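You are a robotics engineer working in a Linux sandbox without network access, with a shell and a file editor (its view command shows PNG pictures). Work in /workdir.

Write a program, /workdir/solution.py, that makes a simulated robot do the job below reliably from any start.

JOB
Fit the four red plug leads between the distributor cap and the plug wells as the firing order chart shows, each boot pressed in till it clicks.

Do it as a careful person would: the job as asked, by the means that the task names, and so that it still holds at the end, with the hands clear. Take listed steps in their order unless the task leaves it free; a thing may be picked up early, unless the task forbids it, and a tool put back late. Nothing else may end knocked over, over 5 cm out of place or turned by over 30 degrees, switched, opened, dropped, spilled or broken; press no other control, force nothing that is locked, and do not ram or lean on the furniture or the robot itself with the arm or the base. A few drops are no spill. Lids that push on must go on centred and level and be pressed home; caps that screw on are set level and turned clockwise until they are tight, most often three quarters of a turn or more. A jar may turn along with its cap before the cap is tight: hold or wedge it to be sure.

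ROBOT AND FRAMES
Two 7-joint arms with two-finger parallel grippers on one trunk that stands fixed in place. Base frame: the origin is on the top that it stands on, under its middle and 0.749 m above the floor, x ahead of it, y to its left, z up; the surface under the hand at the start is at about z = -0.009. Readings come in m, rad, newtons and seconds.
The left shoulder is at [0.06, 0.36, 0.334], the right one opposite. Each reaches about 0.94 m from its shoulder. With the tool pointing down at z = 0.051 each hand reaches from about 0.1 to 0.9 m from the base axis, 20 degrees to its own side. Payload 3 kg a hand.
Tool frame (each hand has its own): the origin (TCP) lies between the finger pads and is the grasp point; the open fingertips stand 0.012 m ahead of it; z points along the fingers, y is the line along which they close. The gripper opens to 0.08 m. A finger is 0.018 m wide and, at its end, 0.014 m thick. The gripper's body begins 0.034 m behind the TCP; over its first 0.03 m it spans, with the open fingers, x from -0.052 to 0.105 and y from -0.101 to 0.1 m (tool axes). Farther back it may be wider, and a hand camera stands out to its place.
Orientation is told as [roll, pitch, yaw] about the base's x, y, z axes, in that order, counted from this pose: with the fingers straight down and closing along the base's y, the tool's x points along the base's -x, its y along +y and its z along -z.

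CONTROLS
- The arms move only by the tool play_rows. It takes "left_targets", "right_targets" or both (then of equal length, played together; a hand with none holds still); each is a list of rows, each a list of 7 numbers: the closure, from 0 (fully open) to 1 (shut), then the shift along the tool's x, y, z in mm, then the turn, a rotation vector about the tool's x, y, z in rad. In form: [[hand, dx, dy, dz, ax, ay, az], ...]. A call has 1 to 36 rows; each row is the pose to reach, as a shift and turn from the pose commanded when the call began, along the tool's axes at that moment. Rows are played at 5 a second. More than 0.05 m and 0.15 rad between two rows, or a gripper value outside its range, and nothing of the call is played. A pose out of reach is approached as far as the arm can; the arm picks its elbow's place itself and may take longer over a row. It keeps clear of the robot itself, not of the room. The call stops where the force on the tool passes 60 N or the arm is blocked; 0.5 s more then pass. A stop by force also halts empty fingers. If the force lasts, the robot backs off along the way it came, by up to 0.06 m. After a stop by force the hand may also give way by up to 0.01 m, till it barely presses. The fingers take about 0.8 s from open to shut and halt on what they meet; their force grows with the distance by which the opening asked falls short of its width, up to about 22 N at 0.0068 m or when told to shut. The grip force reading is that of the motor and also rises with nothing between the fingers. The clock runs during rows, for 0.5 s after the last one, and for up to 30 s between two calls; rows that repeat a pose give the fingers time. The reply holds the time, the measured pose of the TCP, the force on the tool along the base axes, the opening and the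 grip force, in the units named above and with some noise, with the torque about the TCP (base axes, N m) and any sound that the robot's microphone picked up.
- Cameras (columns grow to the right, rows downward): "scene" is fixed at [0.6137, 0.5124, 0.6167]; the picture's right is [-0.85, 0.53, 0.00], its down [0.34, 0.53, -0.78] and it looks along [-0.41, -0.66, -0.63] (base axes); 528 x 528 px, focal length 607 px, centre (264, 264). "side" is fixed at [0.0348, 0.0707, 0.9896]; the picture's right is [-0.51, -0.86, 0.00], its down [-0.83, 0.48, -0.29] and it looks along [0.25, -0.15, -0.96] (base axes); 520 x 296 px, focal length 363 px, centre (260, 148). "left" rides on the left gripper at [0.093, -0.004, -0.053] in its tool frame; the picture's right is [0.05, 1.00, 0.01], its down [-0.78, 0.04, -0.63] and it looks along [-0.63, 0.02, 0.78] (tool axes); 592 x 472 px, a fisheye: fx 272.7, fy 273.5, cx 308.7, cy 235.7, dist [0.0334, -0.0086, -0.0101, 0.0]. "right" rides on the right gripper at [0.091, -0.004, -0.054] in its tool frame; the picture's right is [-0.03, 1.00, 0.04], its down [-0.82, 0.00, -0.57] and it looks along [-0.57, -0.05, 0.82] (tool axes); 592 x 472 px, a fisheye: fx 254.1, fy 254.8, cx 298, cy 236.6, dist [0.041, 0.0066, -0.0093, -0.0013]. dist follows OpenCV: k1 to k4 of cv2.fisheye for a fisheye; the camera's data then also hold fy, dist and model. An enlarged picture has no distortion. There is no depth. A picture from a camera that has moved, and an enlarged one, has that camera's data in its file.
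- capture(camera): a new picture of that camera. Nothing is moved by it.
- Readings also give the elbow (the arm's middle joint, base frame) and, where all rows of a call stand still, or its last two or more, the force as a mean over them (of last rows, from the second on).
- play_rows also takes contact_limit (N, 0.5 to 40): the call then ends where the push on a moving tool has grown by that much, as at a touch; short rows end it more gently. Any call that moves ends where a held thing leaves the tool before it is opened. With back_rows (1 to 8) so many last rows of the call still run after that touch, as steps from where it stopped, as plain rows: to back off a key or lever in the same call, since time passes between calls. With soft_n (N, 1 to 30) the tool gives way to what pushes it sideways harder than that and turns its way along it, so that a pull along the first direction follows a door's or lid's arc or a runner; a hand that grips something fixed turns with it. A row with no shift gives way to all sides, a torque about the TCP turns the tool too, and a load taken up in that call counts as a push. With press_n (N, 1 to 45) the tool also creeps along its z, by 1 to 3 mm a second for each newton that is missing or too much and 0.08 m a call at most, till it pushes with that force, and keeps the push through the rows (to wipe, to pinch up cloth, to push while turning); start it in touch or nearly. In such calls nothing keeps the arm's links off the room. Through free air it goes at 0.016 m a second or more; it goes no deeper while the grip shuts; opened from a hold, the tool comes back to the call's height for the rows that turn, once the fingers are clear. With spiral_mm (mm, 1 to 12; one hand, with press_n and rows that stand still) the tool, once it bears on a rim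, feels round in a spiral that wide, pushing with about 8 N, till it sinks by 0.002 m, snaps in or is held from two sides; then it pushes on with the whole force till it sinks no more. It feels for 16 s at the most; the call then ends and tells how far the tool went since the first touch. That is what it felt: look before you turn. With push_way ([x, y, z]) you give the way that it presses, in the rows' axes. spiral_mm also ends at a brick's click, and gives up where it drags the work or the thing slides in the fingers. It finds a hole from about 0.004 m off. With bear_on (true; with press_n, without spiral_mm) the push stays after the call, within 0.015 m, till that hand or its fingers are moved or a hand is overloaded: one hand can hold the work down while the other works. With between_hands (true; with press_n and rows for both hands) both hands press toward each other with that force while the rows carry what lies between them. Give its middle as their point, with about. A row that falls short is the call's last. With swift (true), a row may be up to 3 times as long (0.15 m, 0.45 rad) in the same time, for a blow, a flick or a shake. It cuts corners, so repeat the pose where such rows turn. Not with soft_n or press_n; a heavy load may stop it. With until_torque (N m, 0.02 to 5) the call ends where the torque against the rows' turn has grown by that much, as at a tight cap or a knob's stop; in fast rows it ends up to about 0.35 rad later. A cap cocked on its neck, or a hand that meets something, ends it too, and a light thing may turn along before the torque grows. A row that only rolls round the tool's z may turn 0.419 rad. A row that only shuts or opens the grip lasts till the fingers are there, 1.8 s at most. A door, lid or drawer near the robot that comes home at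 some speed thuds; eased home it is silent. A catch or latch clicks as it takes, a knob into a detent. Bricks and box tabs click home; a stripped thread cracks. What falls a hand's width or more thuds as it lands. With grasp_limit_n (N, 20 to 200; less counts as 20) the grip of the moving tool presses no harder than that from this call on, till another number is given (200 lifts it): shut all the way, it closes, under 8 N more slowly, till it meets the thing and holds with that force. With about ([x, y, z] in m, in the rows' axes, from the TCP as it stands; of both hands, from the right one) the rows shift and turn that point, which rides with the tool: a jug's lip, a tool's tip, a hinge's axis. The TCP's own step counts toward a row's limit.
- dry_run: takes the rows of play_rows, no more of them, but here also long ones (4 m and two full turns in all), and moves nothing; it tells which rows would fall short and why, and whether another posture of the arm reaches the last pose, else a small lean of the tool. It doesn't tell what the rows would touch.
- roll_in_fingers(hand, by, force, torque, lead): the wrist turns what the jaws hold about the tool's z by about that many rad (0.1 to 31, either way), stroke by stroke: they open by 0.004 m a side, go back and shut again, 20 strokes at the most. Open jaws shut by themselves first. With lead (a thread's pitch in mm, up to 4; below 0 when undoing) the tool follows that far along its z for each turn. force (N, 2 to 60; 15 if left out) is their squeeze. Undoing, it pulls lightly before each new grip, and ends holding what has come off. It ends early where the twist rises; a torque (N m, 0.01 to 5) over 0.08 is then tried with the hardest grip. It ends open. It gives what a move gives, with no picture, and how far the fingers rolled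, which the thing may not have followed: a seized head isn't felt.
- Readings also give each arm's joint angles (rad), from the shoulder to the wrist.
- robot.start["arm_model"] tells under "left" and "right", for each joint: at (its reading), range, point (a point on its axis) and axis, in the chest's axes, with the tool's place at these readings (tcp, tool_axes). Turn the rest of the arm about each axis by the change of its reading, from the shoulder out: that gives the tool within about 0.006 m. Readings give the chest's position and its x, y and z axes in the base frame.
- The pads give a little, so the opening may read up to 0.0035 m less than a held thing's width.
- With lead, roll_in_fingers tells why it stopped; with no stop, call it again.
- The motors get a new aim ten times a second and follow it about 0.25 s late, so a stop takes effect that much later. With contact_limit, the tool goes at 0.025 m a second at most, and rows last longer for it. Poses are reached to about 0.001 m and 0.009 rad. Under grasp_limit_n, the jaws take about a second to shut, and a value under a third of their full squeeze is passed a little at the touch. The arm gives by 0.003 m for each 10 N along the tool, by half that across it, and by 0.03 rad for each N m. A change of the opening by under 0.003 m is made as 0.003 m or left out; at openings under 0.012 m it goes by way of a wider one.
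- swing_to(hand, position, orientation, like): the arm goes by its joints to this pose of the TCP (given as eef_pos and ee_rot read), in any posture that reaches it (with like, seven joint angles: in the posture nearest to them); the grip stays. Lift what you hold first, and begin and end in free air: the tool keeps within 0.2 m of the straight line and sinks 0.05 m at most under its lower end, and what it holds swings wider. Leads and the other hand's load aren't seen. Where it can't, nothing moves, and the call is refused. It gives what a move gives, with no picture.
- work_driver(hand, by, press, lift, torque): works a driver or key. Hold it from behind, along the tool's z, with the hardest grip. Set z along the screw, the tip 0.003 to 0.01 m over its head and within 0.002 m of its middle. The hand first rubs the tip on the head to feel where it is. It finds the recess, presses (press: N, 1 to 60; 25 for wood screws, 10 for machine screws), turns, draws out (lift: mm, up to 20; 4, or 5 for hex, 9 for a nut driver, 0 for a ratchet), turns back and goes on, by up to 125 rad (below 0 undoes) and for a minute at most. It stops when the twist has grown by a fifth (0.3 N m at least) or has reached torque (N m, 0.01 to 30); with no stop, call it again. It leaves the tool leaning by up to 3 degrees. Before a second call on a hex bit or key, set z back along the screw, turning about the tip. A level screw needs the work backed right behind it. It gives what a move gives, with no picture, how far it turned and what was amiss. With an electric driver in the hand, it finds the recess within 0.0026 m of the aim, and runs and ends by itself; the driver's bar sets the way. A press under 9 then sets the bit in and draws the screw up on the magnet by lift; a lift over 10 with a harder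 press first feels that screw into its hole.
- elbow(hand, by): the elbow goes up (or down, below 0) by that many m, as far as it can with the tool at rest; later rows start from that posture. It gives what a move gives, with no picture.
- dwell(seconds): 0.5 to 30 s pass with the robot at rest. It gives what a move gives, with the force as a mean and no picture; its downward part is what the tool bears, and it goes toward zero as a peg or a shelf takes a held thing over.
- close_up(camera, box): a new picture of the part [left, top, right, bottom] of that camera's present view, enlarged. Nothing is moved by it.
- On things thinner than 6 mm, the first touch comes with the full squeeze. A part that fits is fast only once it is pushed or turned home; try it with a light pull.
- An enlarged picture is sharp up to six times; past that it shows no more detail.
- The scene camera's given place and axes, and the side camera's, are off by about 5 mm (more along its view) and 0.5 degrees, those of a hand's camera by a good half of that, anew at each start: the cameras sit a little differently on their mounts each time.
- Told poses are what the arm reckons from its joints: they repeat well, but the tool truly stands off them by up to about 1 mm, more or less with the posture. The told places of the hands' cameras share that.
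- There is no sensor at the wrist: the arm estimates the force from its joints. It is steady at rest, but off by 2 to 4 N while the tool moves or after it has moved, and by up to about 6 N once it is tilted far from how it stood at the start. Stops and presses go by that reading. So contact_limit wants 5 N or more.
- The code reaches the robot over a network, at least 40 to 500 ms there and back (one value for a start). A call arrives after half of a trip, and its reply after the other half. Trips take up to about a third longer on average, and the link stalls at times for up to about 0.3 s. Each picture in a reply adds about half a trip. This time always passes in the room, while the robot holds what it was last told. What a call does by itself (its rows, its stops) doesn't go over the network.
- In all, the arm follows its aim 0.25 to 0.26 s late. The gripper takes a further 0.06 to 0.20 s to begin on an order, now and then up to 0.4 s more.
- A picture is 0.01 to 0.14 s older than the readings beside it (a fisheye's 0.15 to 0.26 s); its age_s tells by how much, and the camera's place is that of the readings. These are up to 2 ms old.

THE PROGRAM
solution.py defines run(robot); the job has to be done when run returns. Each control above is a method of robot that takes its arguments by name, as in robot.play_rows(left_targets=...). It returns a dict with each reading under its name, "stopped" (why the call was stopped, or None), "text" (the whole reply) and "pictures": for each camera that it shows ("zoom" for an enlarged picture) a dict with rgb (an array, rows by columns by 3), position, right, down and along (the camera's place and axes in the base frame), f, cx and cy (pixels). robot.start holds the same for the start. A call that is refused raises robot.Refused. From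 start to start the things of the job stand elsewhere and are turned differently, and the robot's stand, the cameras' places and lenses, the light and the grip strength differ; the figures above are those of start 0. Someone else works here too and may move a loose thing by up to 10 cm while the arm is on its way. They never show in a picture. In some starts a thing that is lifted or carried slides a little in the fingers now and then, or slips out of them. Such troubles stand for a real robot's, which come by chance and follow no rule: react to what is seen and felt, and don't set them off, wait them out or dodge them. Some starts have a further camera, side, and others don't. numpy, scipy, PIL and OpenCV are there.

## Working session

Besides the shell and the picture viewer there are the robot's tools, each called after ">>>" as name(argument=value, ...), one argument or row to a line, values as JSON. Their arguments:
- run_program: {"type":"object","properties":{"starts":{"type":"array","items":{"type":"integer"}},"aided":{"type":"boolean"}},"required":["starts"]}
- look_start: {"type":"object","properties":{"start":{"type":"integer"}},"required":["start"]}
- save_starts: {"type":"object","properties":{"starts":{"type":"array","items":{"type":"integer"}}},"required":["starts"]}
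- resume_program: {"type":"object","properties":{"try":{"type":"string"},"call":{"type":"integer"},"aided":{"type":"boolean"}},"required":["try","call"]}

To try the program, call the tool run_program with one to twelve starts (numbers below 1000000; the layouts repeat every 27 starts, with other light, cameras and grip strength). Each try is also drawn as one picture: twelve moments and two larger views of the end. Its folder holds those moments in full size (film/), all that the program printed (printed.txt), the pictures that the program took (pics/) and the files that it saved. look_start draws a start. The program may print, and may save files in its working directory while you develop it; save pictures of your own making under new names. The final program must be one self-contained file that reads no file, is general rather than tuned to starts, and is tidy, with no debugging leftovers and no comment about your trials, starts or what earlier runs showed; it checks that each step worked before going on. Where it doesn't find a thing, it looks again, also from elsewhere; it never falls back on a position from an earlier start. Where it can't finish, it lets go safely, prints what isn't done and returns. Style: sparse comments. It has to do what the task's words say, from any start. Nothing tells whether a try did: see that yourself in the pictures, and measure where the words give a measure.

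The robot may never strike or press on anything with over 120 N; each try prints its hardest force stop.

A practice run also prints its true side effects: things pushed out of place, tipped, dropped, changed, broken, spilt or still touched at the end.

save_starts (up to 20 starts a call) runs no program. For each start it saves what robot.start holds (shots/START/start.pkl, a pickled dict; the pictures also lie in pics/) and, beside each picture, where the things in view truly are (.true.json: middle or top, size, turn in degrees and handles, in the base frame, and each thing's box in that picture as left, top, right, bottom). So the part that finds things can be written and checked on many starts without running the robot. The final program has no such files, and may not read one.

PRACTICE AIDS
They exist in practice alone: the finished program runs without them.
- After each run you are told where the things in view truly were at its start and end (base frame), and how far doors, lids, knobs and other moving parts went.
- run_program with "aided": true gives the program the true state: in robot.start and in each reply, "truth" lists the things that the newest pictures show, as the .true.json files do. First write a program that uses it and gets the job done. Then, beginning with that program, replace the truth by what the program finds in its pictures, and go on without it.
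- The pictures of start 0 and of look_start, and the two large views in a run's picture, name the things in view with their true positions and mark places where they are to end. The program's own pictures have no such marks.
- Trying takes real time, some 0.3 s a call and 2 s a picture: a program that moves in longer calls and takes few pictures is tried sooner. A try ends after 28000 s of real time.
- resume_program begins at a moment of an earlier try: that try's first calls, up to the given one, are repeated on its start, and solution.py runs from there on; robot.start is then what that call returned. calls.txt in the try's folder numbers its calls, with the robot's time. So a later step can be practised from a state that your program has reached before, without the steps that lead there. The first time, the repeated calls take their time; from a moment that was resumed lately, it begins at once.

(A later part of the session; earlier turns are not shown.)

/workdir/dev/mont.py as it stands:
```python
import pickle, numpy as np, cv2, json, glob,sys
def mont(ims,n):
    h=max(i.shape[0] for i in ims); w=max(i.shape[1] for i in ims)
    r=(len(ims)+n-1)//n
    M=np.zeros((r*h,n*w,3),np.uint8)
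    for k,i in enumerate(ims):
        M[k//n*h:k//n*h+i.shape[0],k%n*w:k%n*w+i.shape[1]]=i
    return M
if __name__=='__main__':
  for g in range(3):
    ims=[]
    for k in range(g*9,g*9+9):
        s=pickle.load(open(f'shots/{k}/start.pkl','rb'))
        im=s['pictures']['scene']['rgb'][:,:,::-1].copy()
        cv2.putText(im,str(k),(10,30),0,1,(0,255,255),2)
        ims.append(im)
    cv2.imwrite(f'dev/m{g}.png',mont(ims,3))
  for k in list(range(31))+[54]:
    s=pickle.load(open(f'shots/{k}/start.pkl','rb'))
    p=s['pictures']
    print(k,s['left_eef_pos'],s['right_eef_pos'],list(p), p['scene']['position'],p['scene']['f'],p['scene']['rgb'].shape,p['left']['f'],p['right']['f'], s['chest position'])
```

```bash
cd /workdir; cat dev/parts/40_arm* dev/parts/45_room* dev/parts/50_rig*
```

```text
# ---------------------------------------------------------------- arm model

def finger_spheres(opening):
    pad = spheres(grid([-0.005, 0.005], [0.004, 0.0105], [-0.003, 0.008]), 0.0045)
    shank = spheres([[0, 0.014, -0.014], [0, 0.017, -0.027]], 0.01)
    one = np.vstack([pad, shank]) + [0, opening / 2, 0, 0]
    return np.vstack([one, one * [1, -1, 1, 1]])


def hand_spheres(lens):
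    """The gripper's body, its camera and the flange, in tool axes."""
    camera = lens + [-0.003, 0, -0.017]
    return np.vstack([
        spheres(grid([-0.009, 0.009], np.linspace(-0.091, 0.091, 13), [-0.046]), 0.012),
        spheres(grid([0], np.linspace(-0.082, 0.082, 7), [-0.068, -0.092]), 0.024),
        spheres(grid([-0.043], [-0.008, 0.008], [-0.054, -0.073]), 0.011),
        spheres(camera, 0.022),
        spheres(np.linspace(camera, [0.028, 0, -0.093], 4)[1:], 0.012),
        spheres([[0, 0.068, -0.13], [0, -0.068, -0.13]], 0.028),
        spheres(grid([0], [0], [-0.135, -0.175, -0.215, -0.255]), 0.05)])


class Arm:
    """Kinematics of one arm, for many postures at once."""

    def __init__(self, model, chest):
        self.at = np.array(model["at"])
        self.low, self.high = np.array(model["range"]).T
        self.points = chest.world(np.array(model["point"]))
        self.axes = unit(np.array(model["axis"]) @ chest.R.T)
        self.tool = chest.then(Pose(turn(turn_of(np.array(model["tool_axes"]).T)), np.array(model["tcp"])))
        self.skews = [np.cross(np.eye(3), axis) for axis in self.axes]
        self.inward = -np.sign(self.points[0, 1])

    def forward(self, q):
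        """Tool rotations, tool places, joint places and joint axes."""
        change = np.atleast_2d(q) - self.at
        R, t = np.tile(np.eye(3), (len(change), 1, 1)), np.zeros((len(change), 3))
        points, axes = [], []
        for point, axis, K, a in zip(self.points, self.axes, self.skews, change.T[:, :, None, None]):
            points.append(R @ point + t)
            axes.append(R @ axis)
            R = R @ (np.eye(3) + np.sin(a) * K + (1 - np.cos(a)) * (K @ K))
            t = points[-1] - R @ point
        return R @ self.tool.R, R @ self.tool.p + t, np.stack(points, 1), np.stack(axes, 1)

    def pose(self, q):
        R, p, _, _ = self.forward(q)
        return Pose(R[0], p[0])

    def solve(self, goal_R, goal_p, seeds, rounds=30):
        """Postures near the seeds that reach the goals, and which of them do."""
        q = np.clip(np.atleast_2d(seeds), self.low + 0.06, self.high - 0.06)
        goal_R, goal_p = np.broadcast_to(goal_R, (len(q), 3, 3)), np.broadcast_to(goal_p, (len(q), 3))
        done = np.zeros(len(q), bool)
        for _ in range(rounds):
            todo = np.flatnonzero(~done)
            if not len(todo):
                break
            R, p, points, axes = self.forward(q[todo])
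            twist = turn_of(goal_R[todo] @ R.transpose(0, 2, 1))
            error = np.hstack([goal_p[todo] - p, 0.3 * twist])
            done[todo] = norm(error) < 3e-4
            Jt = np.concatenate([np.cross(axes, p[:, None] - points), 0.3 * axes], axis=2)
            step = (Jt @ np.linalg.solve(Jt.transpose(0, 2, 1) @ Jt + 2e-4 * np.eye(6), error[..., None]))[..., 0]
            step /= np.maximum(1, np.abs(step).max(axis=1) / 0.4)[:, None]
            q[todo] = np.clip(q[todo] + step, self.low + 0.06, self.high - 0.06)
        return q, done

    def strain(self, q):
        """How awkward postures are: near the joints' ends, or twisted."""
        room = np.minimum(q - self.low, self.high - q)
        twist = 0.15 * q[..., 2] ** 2 + 0.04 * q[..., 4] ** 2 + 0.05 * q[..., 0] ** 2
        return twist + np.sum(np.maximum(0, 1 - room / 0.3) ** 2, axis=-1) * 2 + 2 * ramp(q[..., 5], 0.55, 0.15)

    def body(self, q, hand):
        """Centres and radii of spheres that cover the hand, then the wrist, then the rest of the arm."""
        R, p, points, axes = self.forward(q)
        upper, elbow, wrist = (points[:, j] for j in (2, 3, 5))
        forearm = axes[:, 4] * np.sign(np.sum(axes[:, 4] * (wrist - elbow), axis=1))[:, None]
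        side = self.inward * axes[:, 5]
        links = [(wrist, 0.058), (wrist + 0.075 * side, 0.056), ((wrist + p - 0.21 * R[:, :, 2]) / 2, 0.055),
                 (wrist + 0.085 * side - 0.07 * forearm, 0.045), (wrist + 0.07 * side - 0.13 * forearm, 0.045),
                 (wrist + 0.03 * side - 0.2 * forearm, 0.06), (wrist - 0.27 * forearm, 0.062),
                 (wrist - 0.33 * forearm, 0.062), (elbow + 0.05 * axes[:, 3], 0.068),
                 (elbow - 0.05 * axes[:, 3], 0.068), (upper, 0.065)]
        centres = np.concatenate([p[:, None] + hand[:, :3] @ R.transpose(0, 2, 1),
                                  np.stack([c for c, _ in links], axis=1)], axis=1)
        return centres, np.concatenate([hand[:, 3], [r for _, r in links]])


# ---------------------------------------------------------------- obstacles

def box_distance(points, low, high):
    d = np.maximum(np.array(low) - points, points - np.array(high))
    return norm(np.maximum(d, 0)) + np.minimum(d.max(axis=-1), 0)


def post_distance(points, centre, radius, top):
    d = np.stack([norm(points[..., :2] - centre) - radius, points[..., 2] - top], axis=-1)
    return norm(np.maximum(d, 0)) + np.minimum(d.max(axis=-1), 0)


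def robot_distance(points, shoulders):
    """Distance to the trunk and to the arms' columns."""
    d = [box_distance(points, [-0.125, -0.04, -1], [0.083, 0.04, 0.116]),
         post_distance(points, [0, 0], 0.058, 0.07), post_distance(points, [0, 0], 0.035, 2)]
    for shoulder in shoulders:
        x, y, z = shoulder
        d += [post_distance(points, [x, y], 0.075, z), norm(points - shoulder) - 0.138,
              box_distance(points, [x - 0.16, y - 0.097, -1], [x + 0.078, y + 0.097, 0.06])]
    return np.min(d, axis=0)


def stand_distance(points, stand):
    p = stand.pose.local(points) / stand.scale
    cap = TOWERS[:, :2].mean(axis=0)
    d = [box_distance(p, [-0.057, -0.19, -1], [0.057, 0.19, 0.005]),
         box_distance(p, [-0.034, -0.175, -1], [0.034, 0.027, 0.0615]),
         box_distance(p, [-0.017, 0.1, -1], [0.017, 0.177, 0.043]),
         post_distance(p, cap, 0.048, 0.045), post_distance(p, cap, 0.044, 0.061)]
    d += [post_distance(p, tower[:2], 0.008, 0.0785) for tower in TOWERS]
    return np.min(d, axis=0) * stand.scale


def backdrop_distance(points, stand):
    """Distance to the chart behind the stand and to the things on the bench beyond its far end."""
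    p = stand.pose.local(points)
    return np.minimum(np.maximum(0.93 * (0.075 * stand.scale - p[..., 0]) + 0.36 * p[..., 2], p[..., 2] - 0.3),
                      np.maximum(p[..., 1] + 0.19 * stand.scale + 0.16, p[..., 2] - 0.16))


# ---------------------------------------------------------------- moving and looking

class Rig:
    """The robot, with what is known of the room around it."""

    def __init__(self, robot):
        self.robot, self.reading = robot, robot.start
        chest = Pose(np.array(robot.start["chest axes"], float).T, np.array(robot.start["chest position"]))
        self.arms = {h: Arm(robot.start["arm_model"][h], chest) for h in HANDS}
        self.closure = {h: 0.0 for h in HANDS}
        self.white = {h: np.ones(3, np.float32) for h in HANDS}
        self.trim = {h: Pose(np.eye(3), np.zeros(3)) for h in HANDS}
        self.lens = {h: View(robot.capture(camera=h)["pictures"][h], h) for h in HANDS}
        self.told_mount = {h: self.pose(h).inverse().then(self.lens[h].pose) for h in HANDS}
        self.shell = {h: hand_spheres(self.told_mount[h].p) for h in HANDS}
        self.proven = {h: [self.joints(h)] for h in HANDS}
        self.random = np.random.default_rng(0)
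        self.stand = None
        self.hard = self.soft = np.zeros((0, 4))
        self.sounds = ""

    def pose(self, hand):
        R = Rotation.from_euler("xyz", self.reading[hand + "_ee_rot"]).as_matrix() @ TOOL_DOWN
        return Pose(R, np.array(self.reading[hand + "_eef_pos"], float))

    def joints(self, hand):
        return np.array(self.reading[hand + "_joint angles"], float)

    def width(self, hand):
        return self.reading[hand + "_width"]

    def mount(self, hand):
        return self.told_mount[hand].then(self.trim[hand])

    def take(self, reply):
        self.reading = reply
        self.sounds += "".join(line for line in reply["text"].splitlines() if line.startswith("heard"))
        if "out of reach" in reply["text"]:
            raise Trouble("a pose was out of reach")
        return reply["stopped"]

    def rows(self, hand, poses):
        now = self.pose(hand)
        return [[self.closure[hand], *(1000 * now.local(p.p)).tolist(), *turn_of(now.R.T @ p.R).tolist()]
                for p in poses]

    def play(self, hand, poses, **options):
        for k in range(0, len(poses), 36):
            stopped = self.take(self.robot.play_rows(**{hand + "_targets": self.rows(hand, poses[k:k + 36])}, **options))
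            if stopped:
                return stopped
        return None

    def slide(self, hand, *goals, step=0.02, **options):
        poses = [pose for a, b in zip((self.pose(hand),) + goals, goals) for pose in a.line_to(b, step, 0.1)]
        return self.play(hand, poses + poses[-1:], **options)

    def can_slide(self, hand, *goals):
        q = [self.joints(hand)]
        for a, b in zip((self.pose(hand),) + goals, goals):
            for pose in a.line_to(b, 0.02, 0.1):
                solved, reached = self.arms[hand].solve(pose.R, pose.p, q[-1])
                if not reached[0] or norm(solved[0] - q[-1]) > 0.6:
                    return False
                q.append(solved[0])
        gaps = self.arm_gap(hand, np.array(q))
        return gaps.min() > min(-0.003, gaps[0] - 0.002)

    def grip(self, hand, opening):
        self.closure[hand] = float(np.clip(1 - opening / 0.08, 0, 1))
        self.play(hand, [self.pose(hand)] * 2)
        return self.width(hand)

    def balls(self, hand):
        shape = np.vstack([finger_spheres(self.width(hand)), self.shell[hand]])
        centres, radii = self.arms[hand].body(self.joints(hand), shape)
        centres[0, :len(shape)] = self.pose(hand).world(shape[:, :3])
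        return np.column_stack([centres[0], radii])

    def view(self, hand, data):
        view = View(data, hand)
        view.rgb /= self.white[hand]
        view.pose = view.pose.then(self.trim[hand])
        view.robot = np.vstack([self.balls(h) for h in HANDS])
        return view

    def look(self, hand):
        return self.view(hand, self.robot.capture(camera=hand)["pictures"][hand])

    def zoom(self, hand, point, radius):
        """An enlarged picture of what lies within that radius of a point."""
        lens = self.lens[hand]
        lens.pose = self.pose(hand).then(self.mount(hand))
        half = np.clip(lens.f[0] * np.arctan(radius / norm(point - lens.pose.p)) / 1.1, 45, 145)
        middle = np.clip(lens.project(point), half, np.array(lens.rgb.shape[1::-1]) - half)
        box = np.round([*(middle - half), *(middle + half)]).astype(int).tolist()
        return self.view(hand, self.robot.close_up(camera=hand, box=box)["pictures"]["zoom"])

    def room(self, points):
        """Distance to whatever does not give way, the bench top aside."""
        shoulders = [arm.points[0] for arm in self.arms.values()]
        return np.min([robot_distance(points, shoulders), stand_distance(points, self.stand),
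                       backdrop_distance(points, self.stand), sphere_gap(points, self.hard)], axis=0)

    def arm_gap(self, hand, q, floor=0.0):
        """Least room between the arm, fingers aside, and anything rigid but the other arm."""
        centres, radii = self.arms[hand].body(q, self.shell[hand])
        large = radii > 0.03
        gap = np.minimum(self.room(centres) - 0.005 * large,
                         centres[..., 2] - self.stand.table - np.where(large, 0.03, floor)) - radii
        own = norm(centres[:, ~large, None] - centres[:, None, -7:]) - radii[-7:] - radii[~large, None]
        return np.minimum(gap.min(axis=1), own.min(axis=(1, 2)) - 0.01)

    def free_gaps(self, hand, q, apart=0.025):
        """Least room of the whole arm to anything rigid, and to the cables."""
        fingers = finger_spheres(self.width(hand))
        centres, radii = self.arms[hand].body(q, np.vstack([fingers, self.shell[hand]]))
        tips = centres[:, :len(fingers)]
        own = np.minimum(self.room(tips) - fingers[:, 3], tips[..., 2] - self.stand.table - 0.035)
        other = sphere_gap(centres, self.balls(other_hand(hand)), 0.3) - radii - apart
        return np.column_stack([np.min([self.arm_gap(hand, q, 0.03), own.min(axis=1), other.min(axis=1)], axis=0),
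                                (sphere_gap(centres, self.soft) - radii).min(axis=1)])

    def postures(self, hand, goal, count=75):
        """Different postures that reach a pose without touching anything rigid, the easiest first."""
        arm, now = self.arms[hand], self.joints(hand)
        proven = self.random.choice(self.proven[hand][-60:], count // 2)
        seeds = np.vstack([now, now + self.random.normal(0, 0.5, (count // 3, 7)), self.random.normal(proven, 0.15),
                           self.random.uniform(arm.low, arm.high, (count, 7)) * [0.6, 1, 0.6, 1, 0.9, 1, 1]])
        q, reached = arm.solve(goal.R, goal.p, seeds)
        q = q[reached]
        q = q[self.arm_gap(hand, q) > 0]
        q = q[np.argsort(arm.strain(q) + 0.1 * norm(q - now))]
        q = q[[k for k in range(len(q)) if norm(q[:k] - q[k]).min(initial=9) > 0.25]]
        self.proven[hand] += list(q)
        return q

    def route(self, hand, goals, brush=0.0):
        """Joint postures that lead through free air to one of the goals; cables may be brushed by that much."""
        arm, start = self.arms[hand], self.joints(hand)
        margins = np.array([0.012, 0.012 - brush])

        def clear(a, b):
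            q = np.linspace(a, b, int(np.abs(b - a).max() / 0.04) + 3)
            gaps, places = self.free_gaps(hand, q), arm.forward(q)[1]
            near_ends = [gaps[k] - 0.003 + 0.12 * norm(places - places[k])[:, None] for k in (0, -1)]
            return np.all(gaps >= np.minimum(margins, np.min(near_ends, axis=0)))

        def beside(q):
            pose = arm.pose(q)
            places = pose.p + self.random.normal(0.06 * (UP - pose.R[:, 2]), 0.05, (15, 3))
            return arm.solve(pose.R, places, np.tile(q, (15, 1)), 6)[0]

        for goal in goals[:4]:
            if clear(start, goal):
                return [goal]
        for spread, goal in itertools.product((0.3, 0.5, 0.8), goals[:4]):
            between = start + self.random.uniform(0, 1, (60, 1)) * (goal - start) + self.random.normal(0, spread, (60, 7))
            nodes = []
            for group, count in ((np.clip(between, arm.low + 0.15, arm.high - 0.15), 10), (beside(start), 4), (beside(goal), 4)):
                group = group[np.all(self.free_gaps(hand, group) > margins + 0.01, axis=1)]
                nodes += list(group[np.argsort(norm(group - start) + norm(group - goal))][:count])
            first = [k for k, node in enumerate(nodes) if clear(start, node)]
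            last = [k for k, node in enumerate(nodes) if clear(node, goal)]
            for i, j in sorted(itertools.product(first, last), key=lambda ij: (ij[0] != ij[1], sum(ij)))[:12]:
                if i == j or clear(nodes[i], nodes[j]):
                    return [nodes[i], nodes[j], goal][i == j:]
        raise Trouble("no free way for the %s arm" % hand)

    def travel(self, hand, goals):
        try:
            route = self.route(hand, goals)
        except Trouble:
            route = self.route(hand, goals, 0.03)
        self.follow(hand, route)

    def swing(self, hand, q, depth=2):
        arm, start = self.arms[hand], self.joints(hand)
        track = arm.forward(np.linspace(start, q, 12))[1]
        bulge = norm(track - np.linspace(track[0], track[-1], 12)).max()
        if depth == 0 or (bulge < 0.15 and track[:, 2].min() > min(track[0, 2], track[-1, 2]) - 0.04):
            goal = arm.pose(q)
            angles = Rotation.from_matrix(goal.R @ TOOL_DOWN).as_euler("xyz")
            try:
                return self.insist(self.take(self.robot.swing_to(hand=hand, position=goal.p.tolist(),
                                                                 orientation=angles.tolist(), like=q.tolist())))
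            except self.robot.Refused:
                if depth == 0:
                    return self.insist(self.slide(hand, *map(arm.pose, np.linspace(start, q, 5)[1:])))
        self.swing(hand, (start + q) / 2, depth - 1)
        return self.swing(hand, q, depth - 1)

    @staticmethod
    def insist(stopped):
        if stopped:
            raise Trouble("a move was %s" % stopped.split(";")[0])

    def back_off(self, hand, distance, toward):
        """Move straight into freer air, roughly in that direction."""
        arm, pose = self.arms[hand], self.pose(hand)
        ways = unit(unit(toward) + self.random.normal(0, 0.5, (40, 3)) * np.linspace(0, 1, 40)[:, None])
        q, merit = np.tile(self.joints(hand), (40, 1)), 0.03 * ways @ unit(toward)
        least = min(self.free_gaps(hand, q[0])[0, 0] - 0.002, 0.002)
        for share in np.linspace(0, 1, 7)[1:]:
            q, reached = arm.solve(pose.R, pose.p + share * distance * ways, q)
            gaps = np.minimum(self.free_gaps(hand, q), 0.02)
            merit += np.where(reached & (gaps[:, 0] > least), gaps @ [0.2, 0.1], -np.inf)
        if merit.max() > -np.inf:
            self.slide(hand, pose.shifted(distance * ways[merit.argmax()]), step=0.008, contact_limit=25)

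    def follow(self, hand, route):
        for q in route:
            self.swing(hand, q)

    def park(self, hand):
        place = np.array([0.33, 0.58 if hand == "left" else -0.58, 0.44])
        if norm(self.pose(hand).p - place) > 0.03:
            self.travel(hand, self.postures(hand, Pose(TOOL_DOWN, place)))

    def peer(self, hand, eye, target, right=(0, 1, 0), dip=0.3):
        """Bring the camera to `eye`, or near it, with the target just clear of the fingers."""
        for stray in np.linspace(0, 1, 16):
            place = eye + stray * self.random.normal([0, 0, 0.03], [0.06, 0.08, 0.03])
            axes = frame(target - place, right) @ turn([0, 0, stray * self.random.normal(0, 0.6)]) @ turn([-dip, 0, 0])
            q = self.postures(hand, Pose(axes, place).then(self.mount(hand).inverse()))
            try:
                route = self.route(hand, q[self.free_gaps(hand, q).min(axis=1) > 0.02])
            except Trouble:
                continue
            self.follow(hand, route)
            return True
        return False

    def watch(self, hand, target, blind):
        """Bring the camera to where it has a free view of the target, across the direction `blind`."""
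        arm, mount, count = self.arms[hand], self.mount(hand), 6000
        ways = unit(self.random.normal([0, 0, 0.7], [1, 1, 0.3], (count, 3)))
        distances = self.random.uniform(0.17, 0.42, count)
        R = frame(-ways, self.random.normal(size=(count, 3))) @ turn(self.random.uniform([-0.5, -0.6, 0], [0, 0.6, 0], (count, 3)))
        R = R @ mount.R.T
        p = target + distances[:, None] * ways - R @ mount.p
        costs = 4 * distances + 2.5 * (ways @ blind) ** 2 + 2 * ways[:, 2] ** 2
        some = np.flatnonzero((R[:, 2, 2] < -0.55) & (np.abs(ways @ blind) < 0.8) & (ways[:, 2] < 0.8))
        steps = np.arange(0.016, 0.17, 0.008)
        sight = target + steps[:, None] * ways[some, None]
        costs[some] += 1.5 * ramp(sphere_gap(sight, self.soft).min(axis=1), 0.015, 0)
        free = np.minimum(self.room(sight), sphere_gap(sight, self.balls(other_hand(hand)))) > np.minimum(0.3 * steps, 0.015)
        some = some[free.all(axis=1)]
        q, reached = arm.solve(R[some], p[some], np.tile(self.joints(hand), (len(some), 1)))
        costs = costs[some] + arm.strain(q) + 0.1 * norm(q - self.joints(hand))
        usable = reached & (self.free_gaps(hand, q, 0.06).min(axis=1) > 0.02)
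        try:
            route = self.route(hand, q[usable][np.argsort(costs[usable])])
        except Trouble:
            return False
        self.follow(hand, route)
        return True
```

```bash
cd /workdir; cat dev/parts/10_stand* dev/parts/15_holes* dev/parts/17_chart* dev/parts/60_survey*; cat dev/dbg.py dev/mk.sh dev/sum.sh; cat dev/common.py; cat dev/c14.py
```

```text
# ---------------------------------------------------------------- the engine stand

def white_of(view):
    """Colour cast of a camera, from the brightest surfaces that it sees."""
    light = view.rgb.sum(axis=2)
    usable = view.rgb.max(axis=2) < 250
    pixels = view.rgb[usable & (light >= np.percentile(light[usable], 85))]
    return np.median(pixels / pixels.mean(axis=1)[:, None], axis=0)


# Proportions of the stand, for a plate of this length; the boots scale with it.
PLATE_LENGTH = 0.383
WELLS = np.array([[0, -0.0015 - 0.048 * k, 0.0615] for k in range(4)])
TOWERS = np.array([[x * 0.0208, 0.1043 + y * 0.0208, 0.0777] for x, y in ((-1, 1), (1, 1), (1, -1), (-1, -1))])


@dataclass
class Stand:
    """`holes` holds the wells, from the cap outward, then the towers, clockwise from above."""
    pose: Pose
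    scale: float
    holes: np.ndarray

    @property
    def table(self):
        return self.pose.p[2]

    @property
    def back(self):
        return self.pose.R[:, 0]

    @classmethod
    def around(cls, holes):
        model = np.vstack([WELLS, TOWERS])
        a, b = (p[:, 0] + 1j * p[:, 1] for p in (model - model.mean(axis=0), holes - holes.mean(axis=0)))
        fit = np.vdot(a, b) / np.vdot(a, a)
        R = turn(UP * np.angle(fit))
        return cls(Pose(R, holes.mean(axis=0) - abs(fit) * R @ model.mean(axis=0)), abs(fit), holes)


def find_stand(views):
    """A first estimate of the stand, from its blue plate."""
    cell = 0.002
    points = grid(np.arange(0.1, 0.75, cell), np.arange(-0.7, 0.7, cell), [0.0])[:, :, 0]
    votes = 0
    for view in views:
        c = view.colours(points)
        votes = votes + ramp((c[..., 2] - c[..., :2].max(axis=-1)) / (c[..., 2] + 10), 0.1, 0.2)
    blue = ndimage.binary_opening(votes > 1.3, iterations=1)
    labels, count = ndimage.label(ndimage.binary_dilation(blue, iterations=8))
    for k in np.argsort(-ndimage.sum(blue, labels, range(1, count + 1)))[:3] + 1:
        corners = cv2.boxPoints(cv2.minAreaRect(points[blue & (labels == k)][:, :2].astype(np.float32))).astype(float)
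        short, long = sorted([corners[1] - corners[0], corners[2] - corners[1]], key=norm)
        if 0.08 < norm(short) < 0.2 and 0.3 < norm(long) < 0.55:
            back = np.append(short * np.sign(short[0]), 0)
            pose, scale = Pose(frame(UP, back), np.append(corners.mean(axis=0), -0.007)), norm(long) / PLATE_LENGTH
            return Stand(pose, scale, pose.world(np.vstack([WELLS, TOWERS]) * scale))
    return None


def ring_mean(image, inner, outer):
    """Mean of a picture over a ring around each cell; radii in cells."""
    reach = np.arange(-int(outer + 1), int(outer + 1) + 1)
    radius = norm(grid(reach, reach))
    kernel = np.clip(outer - radius + 0.5, 0, 1) * np.clip(radius - inner + 0.5, 0, 1)
    return cv2.filter2D(np.asarray(image, np.float32), -1, (kernel / kernel.sum()).astype(np.float32))


def spot_holes(view, stand, reach):
    """Pixels of the eight holes, searched this far round where they are expected; NaN where not seen."""
    cell = 0.0004
    mm = 0.001 * stand.scale / cell
    pixels = np.full((8, 2), np.nan)
    for first in (0, 4):
        expected = stand.pose.local(stand.holes[first:first + 4])
        low, high = expected.min(axis=0) - reach - 0.025, expected.max(axis=0) + reach + 0.025
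        level = expected[:, 2].mean()
        c = view.colours(stand.pose.world(grid(*map(np.arange, low[:2], high[:2], [cell] * 2), [level])[:, :, 0]))
        light = c.max(axis=-1)
        if np.mean(light > 0) < 0.6:
            continue
        bright = np.percentile(light[light > 0], 70)
        dark = 1 - (ramp(light, 0.35 * bright, 0.7 * bright) if first == 0 else ramp(light, 15, 0.6 * bright))
        radius, rim = (13 * mm, 16 * mm) if first == 0 else (3.5 * mm, 6 * mm)
        score = ring_mean(dark, radius - 4 * mm, radius) - ring_mean(dark, radius, rim)
        cells = np.round((expected[:, :2] - low[:2]) / cell).astype(int)
        n, slack = int(reach / cell), int(0.005 / cell)
        loose = ndimage.maximum_filter(score, slack) + 0.2 * score
        together = sum(loose[i - n:i + n + 1, j - n:j + n + 1] for i, j in cells)
        cells += np.array(np.unravel_index(together.argmax(), together.shape)) - n
        for k, (i, j) in enumerate(cells):
            patch = score[i - slack:i + slack + 1, j - slack:j + slack + 1]
            if patch.max() > 0.55:
                peak = np.array(ndimage.center_of_mass(np.maximum(patch - 0.75 * patch.max(), 0)))
                place = np.append(low[:2] + (peak + [i, j] - slack) * cell, level)
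                pixels[first + k] = view.project(stand.pose.world(place))
    pixels[~view.shows(np.nan_to_num(pixels), 25)] = np.nan
    return pixels


def adjust(views, spots, stand):
    """The holes' places and the errors of the hand cameras' mounts that best explain the pictures."""
    spread = np.concatenate([np.full(24, 0.05), np.tile([0.006, 0.006, 0.006, 0.003, 0.003, 0.005], 2),
                             np.tile([0.0008] * 3 + [0.0004] * 3, len(views))])
    seen = np.isfinite(np.array(spots)[..., 0])

    def unpack(x):
        x = x * spread
        errors = [Pose(R, p) for R, p in zip(turn(x[24:].reshape(-1, 6)[:, :3]), x[24:].reshape(-1, 6)[:, 3:])]
        return stand.holes + x[:24].reshape(8, 3), dict(zip(HANDS, errors)), errors[2:]

    def misfit(x):
        holes, trim, sags = unpack(x)
        moved = [view.pose.world(view.pose.then(trim[view.camera]).then(sag).local(holes))
                 for view, sag in zip(views, sags)]
        return np.nan_to_num([(v.project(p) - pixels) / v.f / 0.0008 for v, p, pixels in zip(views, moved, spots)])

    x, weight = np.zeros(len(spread)), np.ones(seen.shape)
    for _ in range(4):
        x = least_squares(lambda x: np.append(misfit(x) * weight[..., None], x), x).x
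        weight = 1 / np.hypot(1, norm(misfit(x)) / 2)
    dbg(np.where(seen, norm(misfit(x)), np.nan).round(1), (x * spread)[24:36], np.abs(x[36:]).max())
    if np.sum(seen & (weight > 0.5), axis=0).min() < 3:
        raise Trouble("the holes were not seen well enough")
    holes, trim, _ = unpack(x)
    return Stand.around(holes), trim


# ---------------------------------------------------------------- the chart and the labels

NUMERALS = ([(8, 6), (24, 0), (24, 60), (8, 60), (40, 60)],
            [(6, 4), (22, 0), (36, 5), (39, 16), (34, 29), (6, 55), (6, 60), (40, 60)],
            [(8, 2), (26, 0), (38, 10), (33, 25), (17, 28), (34, 32), (40, 46), (28, 60), (6, 58)],
            [(35, 60), (35, 0), (29, 0), (3, 39), (3, 45), (45, 45)])


def glyph(ink):
    """The main blot of ink, centred and brought to one height."""
    labels, count = ndimage.label(ink)
    if not count:
        return np.zeros(32 * 32)
    blot = labels == 1 + np.argmax(ndimage.sum(ink, labels, range(1, count + 1)))
    x, y, width, height = cv2.boundingRect(blot.astype(np.uint8))
    steps = np.linspace(-0.6, 0.6, 32) * height
    shape = blur(sample(np.float32(blot), grid(steps, steps)[..., ::-1] + [x + width / 2, y + height / 2]), 1.5)
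    return unit((shape - shape.mean()).ravel())


def read_numbers(patches):
    """Which of the numbers 1 to 4 each upright patch shows; None if they are not legible."""
    patterns = [glyph(cv2.polylines(np.zeros((100, 100), np.uint8), [np.array(strokes) + 10], False, 1, 12))
                for strokes in NUMERALS]
    likeness = np.array([glyph(patch < 0.6 * np.percentile(patch, 80)) for patch in patches]) @ np.transpose(patterns)
    rows, columns = linear_sum_assignment(-likeness)
    dbg(likeness[rows, columns].round(2), np.sort(likeness, axis=1)[:, -2].round(2))
    return (columns + 1).tolist() if likeness[rows, columns].min() > 0.7 else None


def read_chart(view):
    """The numbers on the chart's drawing of the cap, clockwise; None if it is not in view."""
    r, g, b = np.moveaxis(blur(view.rgb, 0.7), -1, 0)
    outlines, tree = cv2.findContours(np.uint8((r > 1.35 * g) | (r + g + b < 300)), cv2.RETR_CCOMP, cv2.CHAIN_APPROX_NONE)
    areas = np.array([cv2.contourArea(line) for line in outlines])
    for disc in np.flatnonzero(areas > 1200):
        circles = np.flatnonzero((tree[0, :, 3] == disc) & (areas > 0.05 * areas[disc]) & (areas < 0.2 * areas[disc]))
        if len(circles) != 4:
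            continue
        centres = np.array([cv2.fitEllipse(outlines[k])[0] for k in circles])
        middle = centres.mean(axis=0)
        upward = view.project(view.pose.p + view.rays(middle) + 0.01 * UP) - middle
        clockwise = np.argsort(np.angle(((centres - middle) @ [1, 1j]) / (upward @ [1, 1j])) % (2 * np.pi))
        corners = np.float32([[1, -1], [1, 1], [-1, 1], [-1, -1]])
        warp = cv2.getPerspectiveTransform(corners, np.float32(centres[clockwise]))
        window = grid(np.linspace(-0.56, 0.56, 48), np.linspace(-0.42, 0.42, 36))[..., ::-1]
        numbers = read_numbers([sample(g, cv2.perspectiveTransform(window + corner, warp)) for corner in corners])
        if numbers:
            return numbers
    return None


def read_wells(views, stand):
    window = grid(np.linspace(-0.0152, -0.0268, 48), np.linspace(0.005, -0.005, 42), [0])[:, :, 0] * stand.scale
    labels = [well + window @ stand.pose.R.T for well in stand.holes[:4]]
    for view in views:
        numbers = read_numbers([view.colours(label)[..., 1] for label in labels])
        if numbers:
            return numbers
    raise Trouble("the wells' numbers are not legible")


def ringed_tower(views, stand):
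    """Which tower has the white ring that marks number 1."""
    angles = np.linspace(0, 2 * np.pi, 24, endpoint=False)
    ring = stand.scale * np.column_stack([0.0093 * np.cos(angles), 0.0093 * np.sin(angles), 0 * angles - 0.015])
    whiteness = sum(view.colours(stand.holes[4:, None] + ring).min(axis=-1).mean(axis=1) for view in views
                    if view.shows(view.project(stand.holes[4:]), 20).all())
    dbg(whiteness)
    return int(np.argmax(whiteness))


# ---------------------------------------------------------------- getting to know the work

def locate_stand(rig):
    def both(goals):
        lines = {h: rig.pose(h).line_to(goals[h], 0.04, 0.13) for h in HANDS}
        n = max(map(len, lines.values())) + 1
        rows = {h + "_targets": rig.rows(h, lines[h] + [goals[h]] * (n - len(lines[h]))) for h in HANDS}
        if rig.take(rig.robot.play_rows(**rows)):
            raise Trouble("the arms were stopped on their way up")

    both({h: Pose(rig.pose(h).R, np.append(rig.pose(h).p[:2], 0.38)) for h in HANDS})
    views = []
    for x, y, pitch in ((0.42, 0.21, 0.75), (0.3, 0.21, 0.3), (0.45, 0.35, 0.6), (0.36, 0.16, 0.5)):
        both({h: Pose(turn([0, pitch, 0]) @ TOOL_DOWN, np.array([x, side * y, 0.37]))
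              for h, side in zip(HANDS, (1, -1))})
        views += [rig.look(h) for h in HANDS]
        if len(views) == 2:
            for view in views:
                rig.white[view.camera] = white_of(view)
                view.rgb /= rig.white[view.camera]
        else:
            rig.stand = find_stand(views)
            if rig.stand:
                return
    raise Trouble("the engine stand was not found")


def measure_stand(rig):
    """Measure the holes from several sides with both cameras; gives the pictures."""
    stand = rig.stand
    wells, cap = stand.holes[:4].mean(axis=0), stand.holes[4:].mean(axis=0)
    middle = 0.62 * wells + 0.38 * cap
    shots = [(middle, [0, 0, 0.3], 0, 0.17), (cap, [-0.02, 0.03, 0.19], 1.1, 0.06),
             (wells, [-0.02, -0.04, 0.2], -1.1, 0.11), (middle, [-0.17, 0, 0.24], 0, 0.17)]
    views = []
    for hand, other in (HANDS, HANDS[::-1]):
        rig.park(other)
        for target, offset, yaw, radius in shots:
            if rig.peer(hand, target + stand.pose.R @ offset, target, stand.pose.R @ turn(-yaw * UP)[:, 1], 0.2):
                views.append(rig.zoom(hand, target, radius * stand.scale))
    rig.stand, rig.trim = adjust(views, [spot_holes(view, stand, 0.02) for view in views], stand)
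    for view in views:
        view.pose = view.pose.then(rig.trim[view.camera])
    return views


def read_wiring(rig, views):
    """The (number, tower, well) of each lead, those of the far towers first."""
    stand = rig.stand
    for hand, y in (("right", 0.05), ("right", -0.12), ("left", 0.22), ("left", 0.0), ("left", 0.35), ("right", -0.3)):
        rig.park(other_hand(hand))
        target = stand.pose.world(np.array([0.14, y, 0.12]))
        if rig.peer(hand, stand.pose.world(np.array([-0.17, 0.7 * y, 0.36])), target, stand.pose.R[:, 1]):
            clockwise = read_chart(rig.zoom(hand, target, 0.3))
            if clockwise:
                break
    else:
        raise Trouble("the chart could not be read")
    first, wells = ringed_tower(views, stand), read_wells(views, stand)
    wiring = [(n, 4 + (first + clockwise.index(n) - clockwise.index(1)) % 4, wells.index(n)) for n in (1, 2, 3, 4)]
    return sorted(wiring, key=lambda item: (-TOWERS[item[1] - 4, 0], item[2]))


def scan(rig):
    """Pictures of the bench from six places."""
    views = []
    sides = {"left": (0.22, (0.17, 0.31, 0.46)), "right": (-0.13, (0.2, 0.37, 0.52))}
    for hand in sorted(HANDS, key=lambda h: abs(rig.pose(h).p[1] - rig.stand.pose.p[1]) + rig.pose(h).p[2]):
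        offset, places = sides[hand]
        y = rig.stand.pose.p[1] + offset
        for x in places:
            target = np.array([0.29, y - 0.15 * offset, 0.05])
            if rig.peer(hand, np.array([x, y, 0.46]) + rig.random.normal(0, 0.012, 3), target):
                enlarged = rig.zoom(hand, target, 0.35)
                views.append(fused(rig.look(hand), enlarged))
    return views


def bystanders(views, stand):
    """Spheres that cover the light things beside and behind the stand, which hide the bench in every picture."""
    local = grid(np.arange(-0.3, 0.2, 0.008), np.arange(-0.44, 0.42, 0.008), np.arange(0.005, 0.14, 0.01))
    points = stand.pose.world(local)
    seen = hidden = 0
    for view in views:
        pixels = view.project(points)
        free = sample(features(view), pixels)[..., 3] > 0.9
        light = sample(cv2.morphologyEx(view.rgb.min(axis=-1), cv2.MORPH_CLOSE, np.ones((5, 5))), pixels)
        if free[..., 0].any():
            seen, hidden = seen + free, hidden + free * (light > 1.6 * np.median(light[..., 0][free[..., 0]]))
    solid = (seen >= 3) & (hidden >= 0.8 * seen)
    solid[..., :3] = ndimage.binary_opening(solid[..., 2], np.ones((2, 2)))[..., None]
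    solid = np.minimum.accumulate(solid, axis=-1)
    x, y = local[..., 0] / stand.scale, local[..., 1] / stand.scale
    apart = (x > 0.06) | (y < -0.2) | ((x > 0) & (y > 0.2))
    return spheres(points[solid & ~ndimage.binary_erosion(solid) & apart] - 0.005 * UP, 0.009)


@dataclass
class Bench:
    """How the leads lie at present."""
    cloud: np.ndarray
    boots: list
    leads: list
    things: np.ndarray
    table: float

    def obstacles(self, without=None):
        """Spheres for what must not be touched, and for the cables in the air, which give way."""
        cloud = np.vstack([self.cloud] + [lead.line for lead in self.leads])
        boots = self.boots
        if without:
            cloud = cloud[sphere_gap(cloud, spheres(without.line, 0)) > 0.0065]
            boots = [boot for boot in boots if boot is not without.short and boot is not without.long or boot.seated]
        low = cloud[:, 2] < self.table + 0.025
        hard = [self.things, spheres(cloud[low], CABLE_RADIUS)] + [boot.balls() for boot in boots]
        return np.vstack(hard), spheres(cloud[~low], CABLE_RADIUS)

    def burden(self, lead):
        """How much of a lead lies under other loose ones."""
        count = 0
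        for other in self.leads:
            if other is not lead and not other.long.seated:
                offset = other.line[:, None] - lead.line
                close = (norm(offset[..., :2]) < 0.007) & (offset[..., 2] < 0.02)
                count += max(0, np.sum(close & (offset[..., 2] > 0.003)) - np.sum(close & (offset[..., 2] < -0.003)))
        return count


def study(views, stand, seated):
    cloud = cable_cloud(views, stand)
    if len(cloud) < 20:
        raise Trouble("no leads are in view")
    boots = seated + find_boots(views, cloud, [SHORT.scaled(stand.scale), LONG.scaled(stand.scale)], seated)
    return Bench(cloud, boots, link_boots(views, boots), bystanders(views, stand), stand.table)


# ================= DEV ONLY
import pickle as _pk, time as _time, traceback as _tb, zlib as _zl
np.set_printoptions(precision=4, suppress=True, linewidth=200)
_LOG = []
def dbg(*a):
    _LOG.append(" ".join(str(x) for x in a))
class _Rec:
    def __init__(s, r):
        s._r = r; s.start = r.start; s.Refused = r.Refused; s.calls = []
    def __getattr__(s, name):
        def f(**kw):
            try: out = getattr(s._r, name)(**kw)
            except s._r.Refused as e:
                s.calls.append((name, kw, str(e))); dbg("#%d" % len(s.calls), name, "REFUSED", e); raise
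            s.calls.append((name, kw, out))
            h = kw.get("hand") or ("left" if "left_targets" in kw else "right")
            if "time_s" in out and name in ("play_rows", "swing_to"):
                ex = [x for x in out["text"].split("\n") if not x.startswith(("left_", "right_", "chest", "time_s", "left joints", "right joints"))]
                e = ""
                if "like" in kw: e = "dq %.2f" % np.abs(np.array(kw["like"]) - out[h + "_joint angles"]).max()
                dbg("#%d" % len(s.calls), name, h, out["time_s"], out[h + "_eef_pos"], "F", out[h + "_ft_force"], "w", out[h + "_width"], "q", np.round(out[h + "_joint angles"], 2), e, *ex)
            else: dbg("#%d" % len(s.calls), name, kw.get("camera", ""), kw.get("box", ""))
            return out
        return f
_run = run
def run(robot):
    r = _Rec(robot); t = _time.process_time()
    try: _run(r)
    except Exception:
        dbg(_tb.format_exc()); print("CRASH", _tb.format_exc()[-300:])
    dbg("cpu", _time.process_time() - t)
    open("dbg.txt", "w").write("\n".join(_LOG) + "\n")
    for i in range(0, len(r.calls), 40):
        open("rec%02d.bin" % (i // 40), "wb").write(_zl.compress(_pk.dumps((r.start if i == 0 else None, r.calls[i:i + 40])), 1))
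def _plain(o):
    if isinstance(o, dict): return {k: _plain(v) for k, v in o.items()}
    if isinstance(o, (list, tuple)): return [_plain(v) for v in o]
    if type(o).__name__ in ("View", "Pose", "Stand", "Boot", "Lead", "Kind"):
        d = {k: _plain(v) for k, v in vars(o).items() if k not in ("maps", "ridges", "soft")}
        if "rgb" in d: d["rgb"] = np.clip(d["rgb"] + .5, 0, 255).astype(np.uint8)
        return dict(d, _cls=type(o).__name__)
    return o
def keep(name, o):
    open(name + ".bin", "wb").write(_zl.compress(_pk.dumps(_plain(o)), 1))
def describe(p,S):
    g=p.grasp; y=g.pose.R[:,1]; h=S.pose.R.T@heading_of(p.goal)
    return '%s c%.1f g%.1f sl%d ro%d sk%d az%d'%(p.hand[0],p.cost,g.cost,round(np.degrees(np.arccos(g.held.way[2]))),round(np.degrees(np.arcsin(y[2]))),round(np.degrees(np.arcsin(y@p.boot.way))),round(np.degrees(np.arctan2(h[1],h[0]))))
cd /workdir; cat dev/parts/*.py dev/dbg.py > solution.py; python3 -c "import solution"
#!/bin/sh
for d in "$@"; do echo "== $d"; grep -E "^(SCAN|PLAN|HELD|PRESS|TROUBLE|cpu|Traceback|CHECK)|REFUSED|passed its limit" $d/dbg.txt | sed -e 's/None/-/g' -e 's/heard: //' -e 's/  */ /g' -e 's/^\(#[0-9]* [a-z_]* [a-z]*\).*passed its limit at \([0-9]*\) N.*/STOP \1 \2N/' | cut -c1-170; done
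import glob,pickle,sys,os,time
sys.path.insert(0,'/workdir/dev')
from mont import mont
for f in sorted(glob.glob('/workdir/dev/parts/*.py')): exec(compile(open(f).read(),f,'exec'))
np.set_printoptions(precision=4,suppress=True,linewidth=170)
def save(name,ims,n):
    out=[]
    for i in ims:
        i=np.clip(i,0,255).astype(np.uint8)
        out.append(np.dstack([i]*3) if i.ndim==2 else i[:,:,::-1])
    cv2.imwrite('/workdir/dev/'+name+'.png',mont(out,n))
import zlib
def dbg(*a): print(*a)
def load(d):
    calls=[];start=None
    for f in sorted(glob.glob(d+'/rec*.bin')):
        s,c=pickle.loads(zlib.decompress(open(f,'rb').read())); start=start or s; calls+=c
    return start,calls
def _obj(o):
    if isinstance(o,list): return [_obj(v) for v in o]
    if isinstance(o,dict):
        d={k:_obj(v) for k,v in o.items()}
        if '_cls' in d:
            x=object.__new__(globals()[d.pop('_cls')])
            if 'rgb' in d: d.update(rgb=d['rgb'].astype(np.float32),maps=None,ridges=None,soft={})
            vars(x).update(d); return x
        return d
    return o
def kept(f): return _obj(pickle.loads(zlib.decompress(open(f,'rb').read())))
def keep(*a): pass
def overlay(v,b,size=220,R=.055):
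    c=b.at(b.kind.length/2); A=frame(c-v.pose.p,v.pose.R[:,0]); g=np.linspace(-R,R,size)
    im=v.colours(c+grid(g,g)[...,::-1]@A[:,:2].T); im=np.ascontiguousarray(255*(np.clip(im,0,255)/255)**.6)
    p,ch=outline(b.kind,b.tip[None],b.way[None],v.pose.p,0)
    q=(p[0,0]-v.pose.p)@A; q=q[:,:2]/q[:,2:]*norm(c-v.pose.p)
    for (x,y),k in zip((q/R+1)/2*(size-1),ch): cv2.circle(im,(int(round(x)),int(round(y))),1,[(0,255,0),(0,0,255),(255,255,255)][k],-1)
    return im
class FakeRobot:
    def __init__(s,d):
        s.start,s.calls=load(d); s.k=0
    def capture(s,camera): return s.calls[camera=='right'][2]
def fake_rig(d,S):
    rig=Rig(FakeRobot(d)); rig.stand=S; rig.reading=dict(rig.reading)
    for h,y in(('left',.58),('right',-.58)):
        q,ok=rig.arms[h].solve(TOOL_DOWN,np.array([.33,y,.44]),np.array([-.3,-.7,-.28,2.45,-.18,1.4,-.5]))
        rig.reading.update({h+'_joint angles':q[0],h+'_eef_pos':[.33,y,.44],h+'_ee_rot':[0,0,0]})
    return rig
def describe(p,S):
    g=p.grasp; y=g.pose.R[:,1]; h=S.pose.R.T@heading_of(p.goal)
    return '%s c%.1f g%.1f sl%d ro%d sk%d az%d'%(p.hand[0],p.cost,g.cost,round(np.degrees(np.arccos(g.held.way[2]))),round(np.degrees(np.arcsin(y[2]))),round(np.degrees(np.arcsin(y@p.boot.way))),round(np.degrees(np.arctan2(h[1],h[0]))))
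def call(d,k):
    return pickle.loads(zlib.decompress(open(d+'/rec%02d.bin'%((k-1)//40),'rb').read()))[1][(k-1)%40]
def light_load(d):
    out=[];start=None
    for f in sorted(glob.glob(d+'/rec*.bin')):
        s,c=pickle.loads(zlib.decompress(open(f,'rb').read())); start=start or s
        for n,k,o in c:
            if isinstance(o,dict) and len(out)>2: o={a:b for a,b in o.items() if a!='pictures'}
            out.append((n,k,o))
    return start,out
load=light_load
def topview(o,extra=(),W=760,H=480):
    """stand-local plot: right=-y, up=+x; and a side plot"""
    S=o['stand']; im=np.full((H+280,W,3),255,np.uint8); k=800
    def P(p): l=S.pose.local(np.asarray(p)); return [(int(W/2-k*l[1]),int(130-k*l[0])),(int(W/2-k*l[1]),int(H+270-k*l[2]))]
    def dot(p,r,c,t=-1):
        for q in P(p): cv2.circle(im,q,max(1,int(r*k)),c,t)
    for b in extra: dot(b[:3],b[3],(170,170,170),1)
    for h in S.holes: dot(h,.006,(0,0,255),1)
    for p,r in (([0,0,0],.058),([.06,.36,0],.075),([.06,-.36,0],.075)): cv2.circle(im,P(p)[0],int(r*k),(0,0,0),1)
    for p in o['cloud']: dot(p,.001,(255,150,150))
    for l,c in zip(o['leads'],[(200,0,0),(0,150,0),(0,0,200),(180,0,180)]):
        for j in (0,1): cv2.polylines(im,[np.array([P(p)[j] for p in l.line])],False,c,1)
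    for b in o['boots']:
        for x in b.balls(): dot(x[:3],x[3],(0,0,0) if b.kind.name=='long' else (150,100,0),1)
        cv2.putText(im,'%.2f'%b.score,P(b.tip)[0],0,.4,(0,0,0),1)
    return im
def bench_of(o): return Bench(o['cloud'],o['boots'],o['leads'],bystanders(o['views'],o['stand']),o['stand'].table)
def scan_of(d,n):
    o=kept(d+'/scan%02d.bin'%n)
    def same(b): return min(o['boots'],key=lambda x:norm(x.tip-b.tip))
    for l in o['leads']: l.short,l.long=same(l.short),same(l.long)
    o['seated']=[same(b) for b in o['seated']]
    return o
exec(open('/workdir/dev/common.py').read())
np.set_printoptions(precision=3)
ims=[]
for a in sys.argv[1:]:
    d,n=a.split(':'); d='runs/'+d; o=scan_of(d,int(n)); rig=fake_rig(d,o['stand']); B=bench_of(o); rig.hard,rig.soft=B.obstacles()
    W=[(3,5,2),(4,6,3),(1,4,0),(2,7,1)]; t=time.time(); print('=====',a)
    ex=B.things
    try:
        lead,plan,hole=choose(rig,B,next_steps(B,W,o['seated'])); print(hole,describe(plan,rig.stand))
        sh=np.vstack([finger_spheres(plan.grasp.opening),rig.shell[plan.hand]]); ex=np.vstack([ex,np.column_stack([plan.grasp.pose.world(sh[:,:3]),sh[:,3]])])
    except Trouble as e: print(e)
    print('%.1fs'%(time.time()-t)); ims.append(cv2.resize(topview(o,ex),None,fx=.8,fy=.8,interpolation=cv2.INTER_AREA))
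save('v',ims,2)
```

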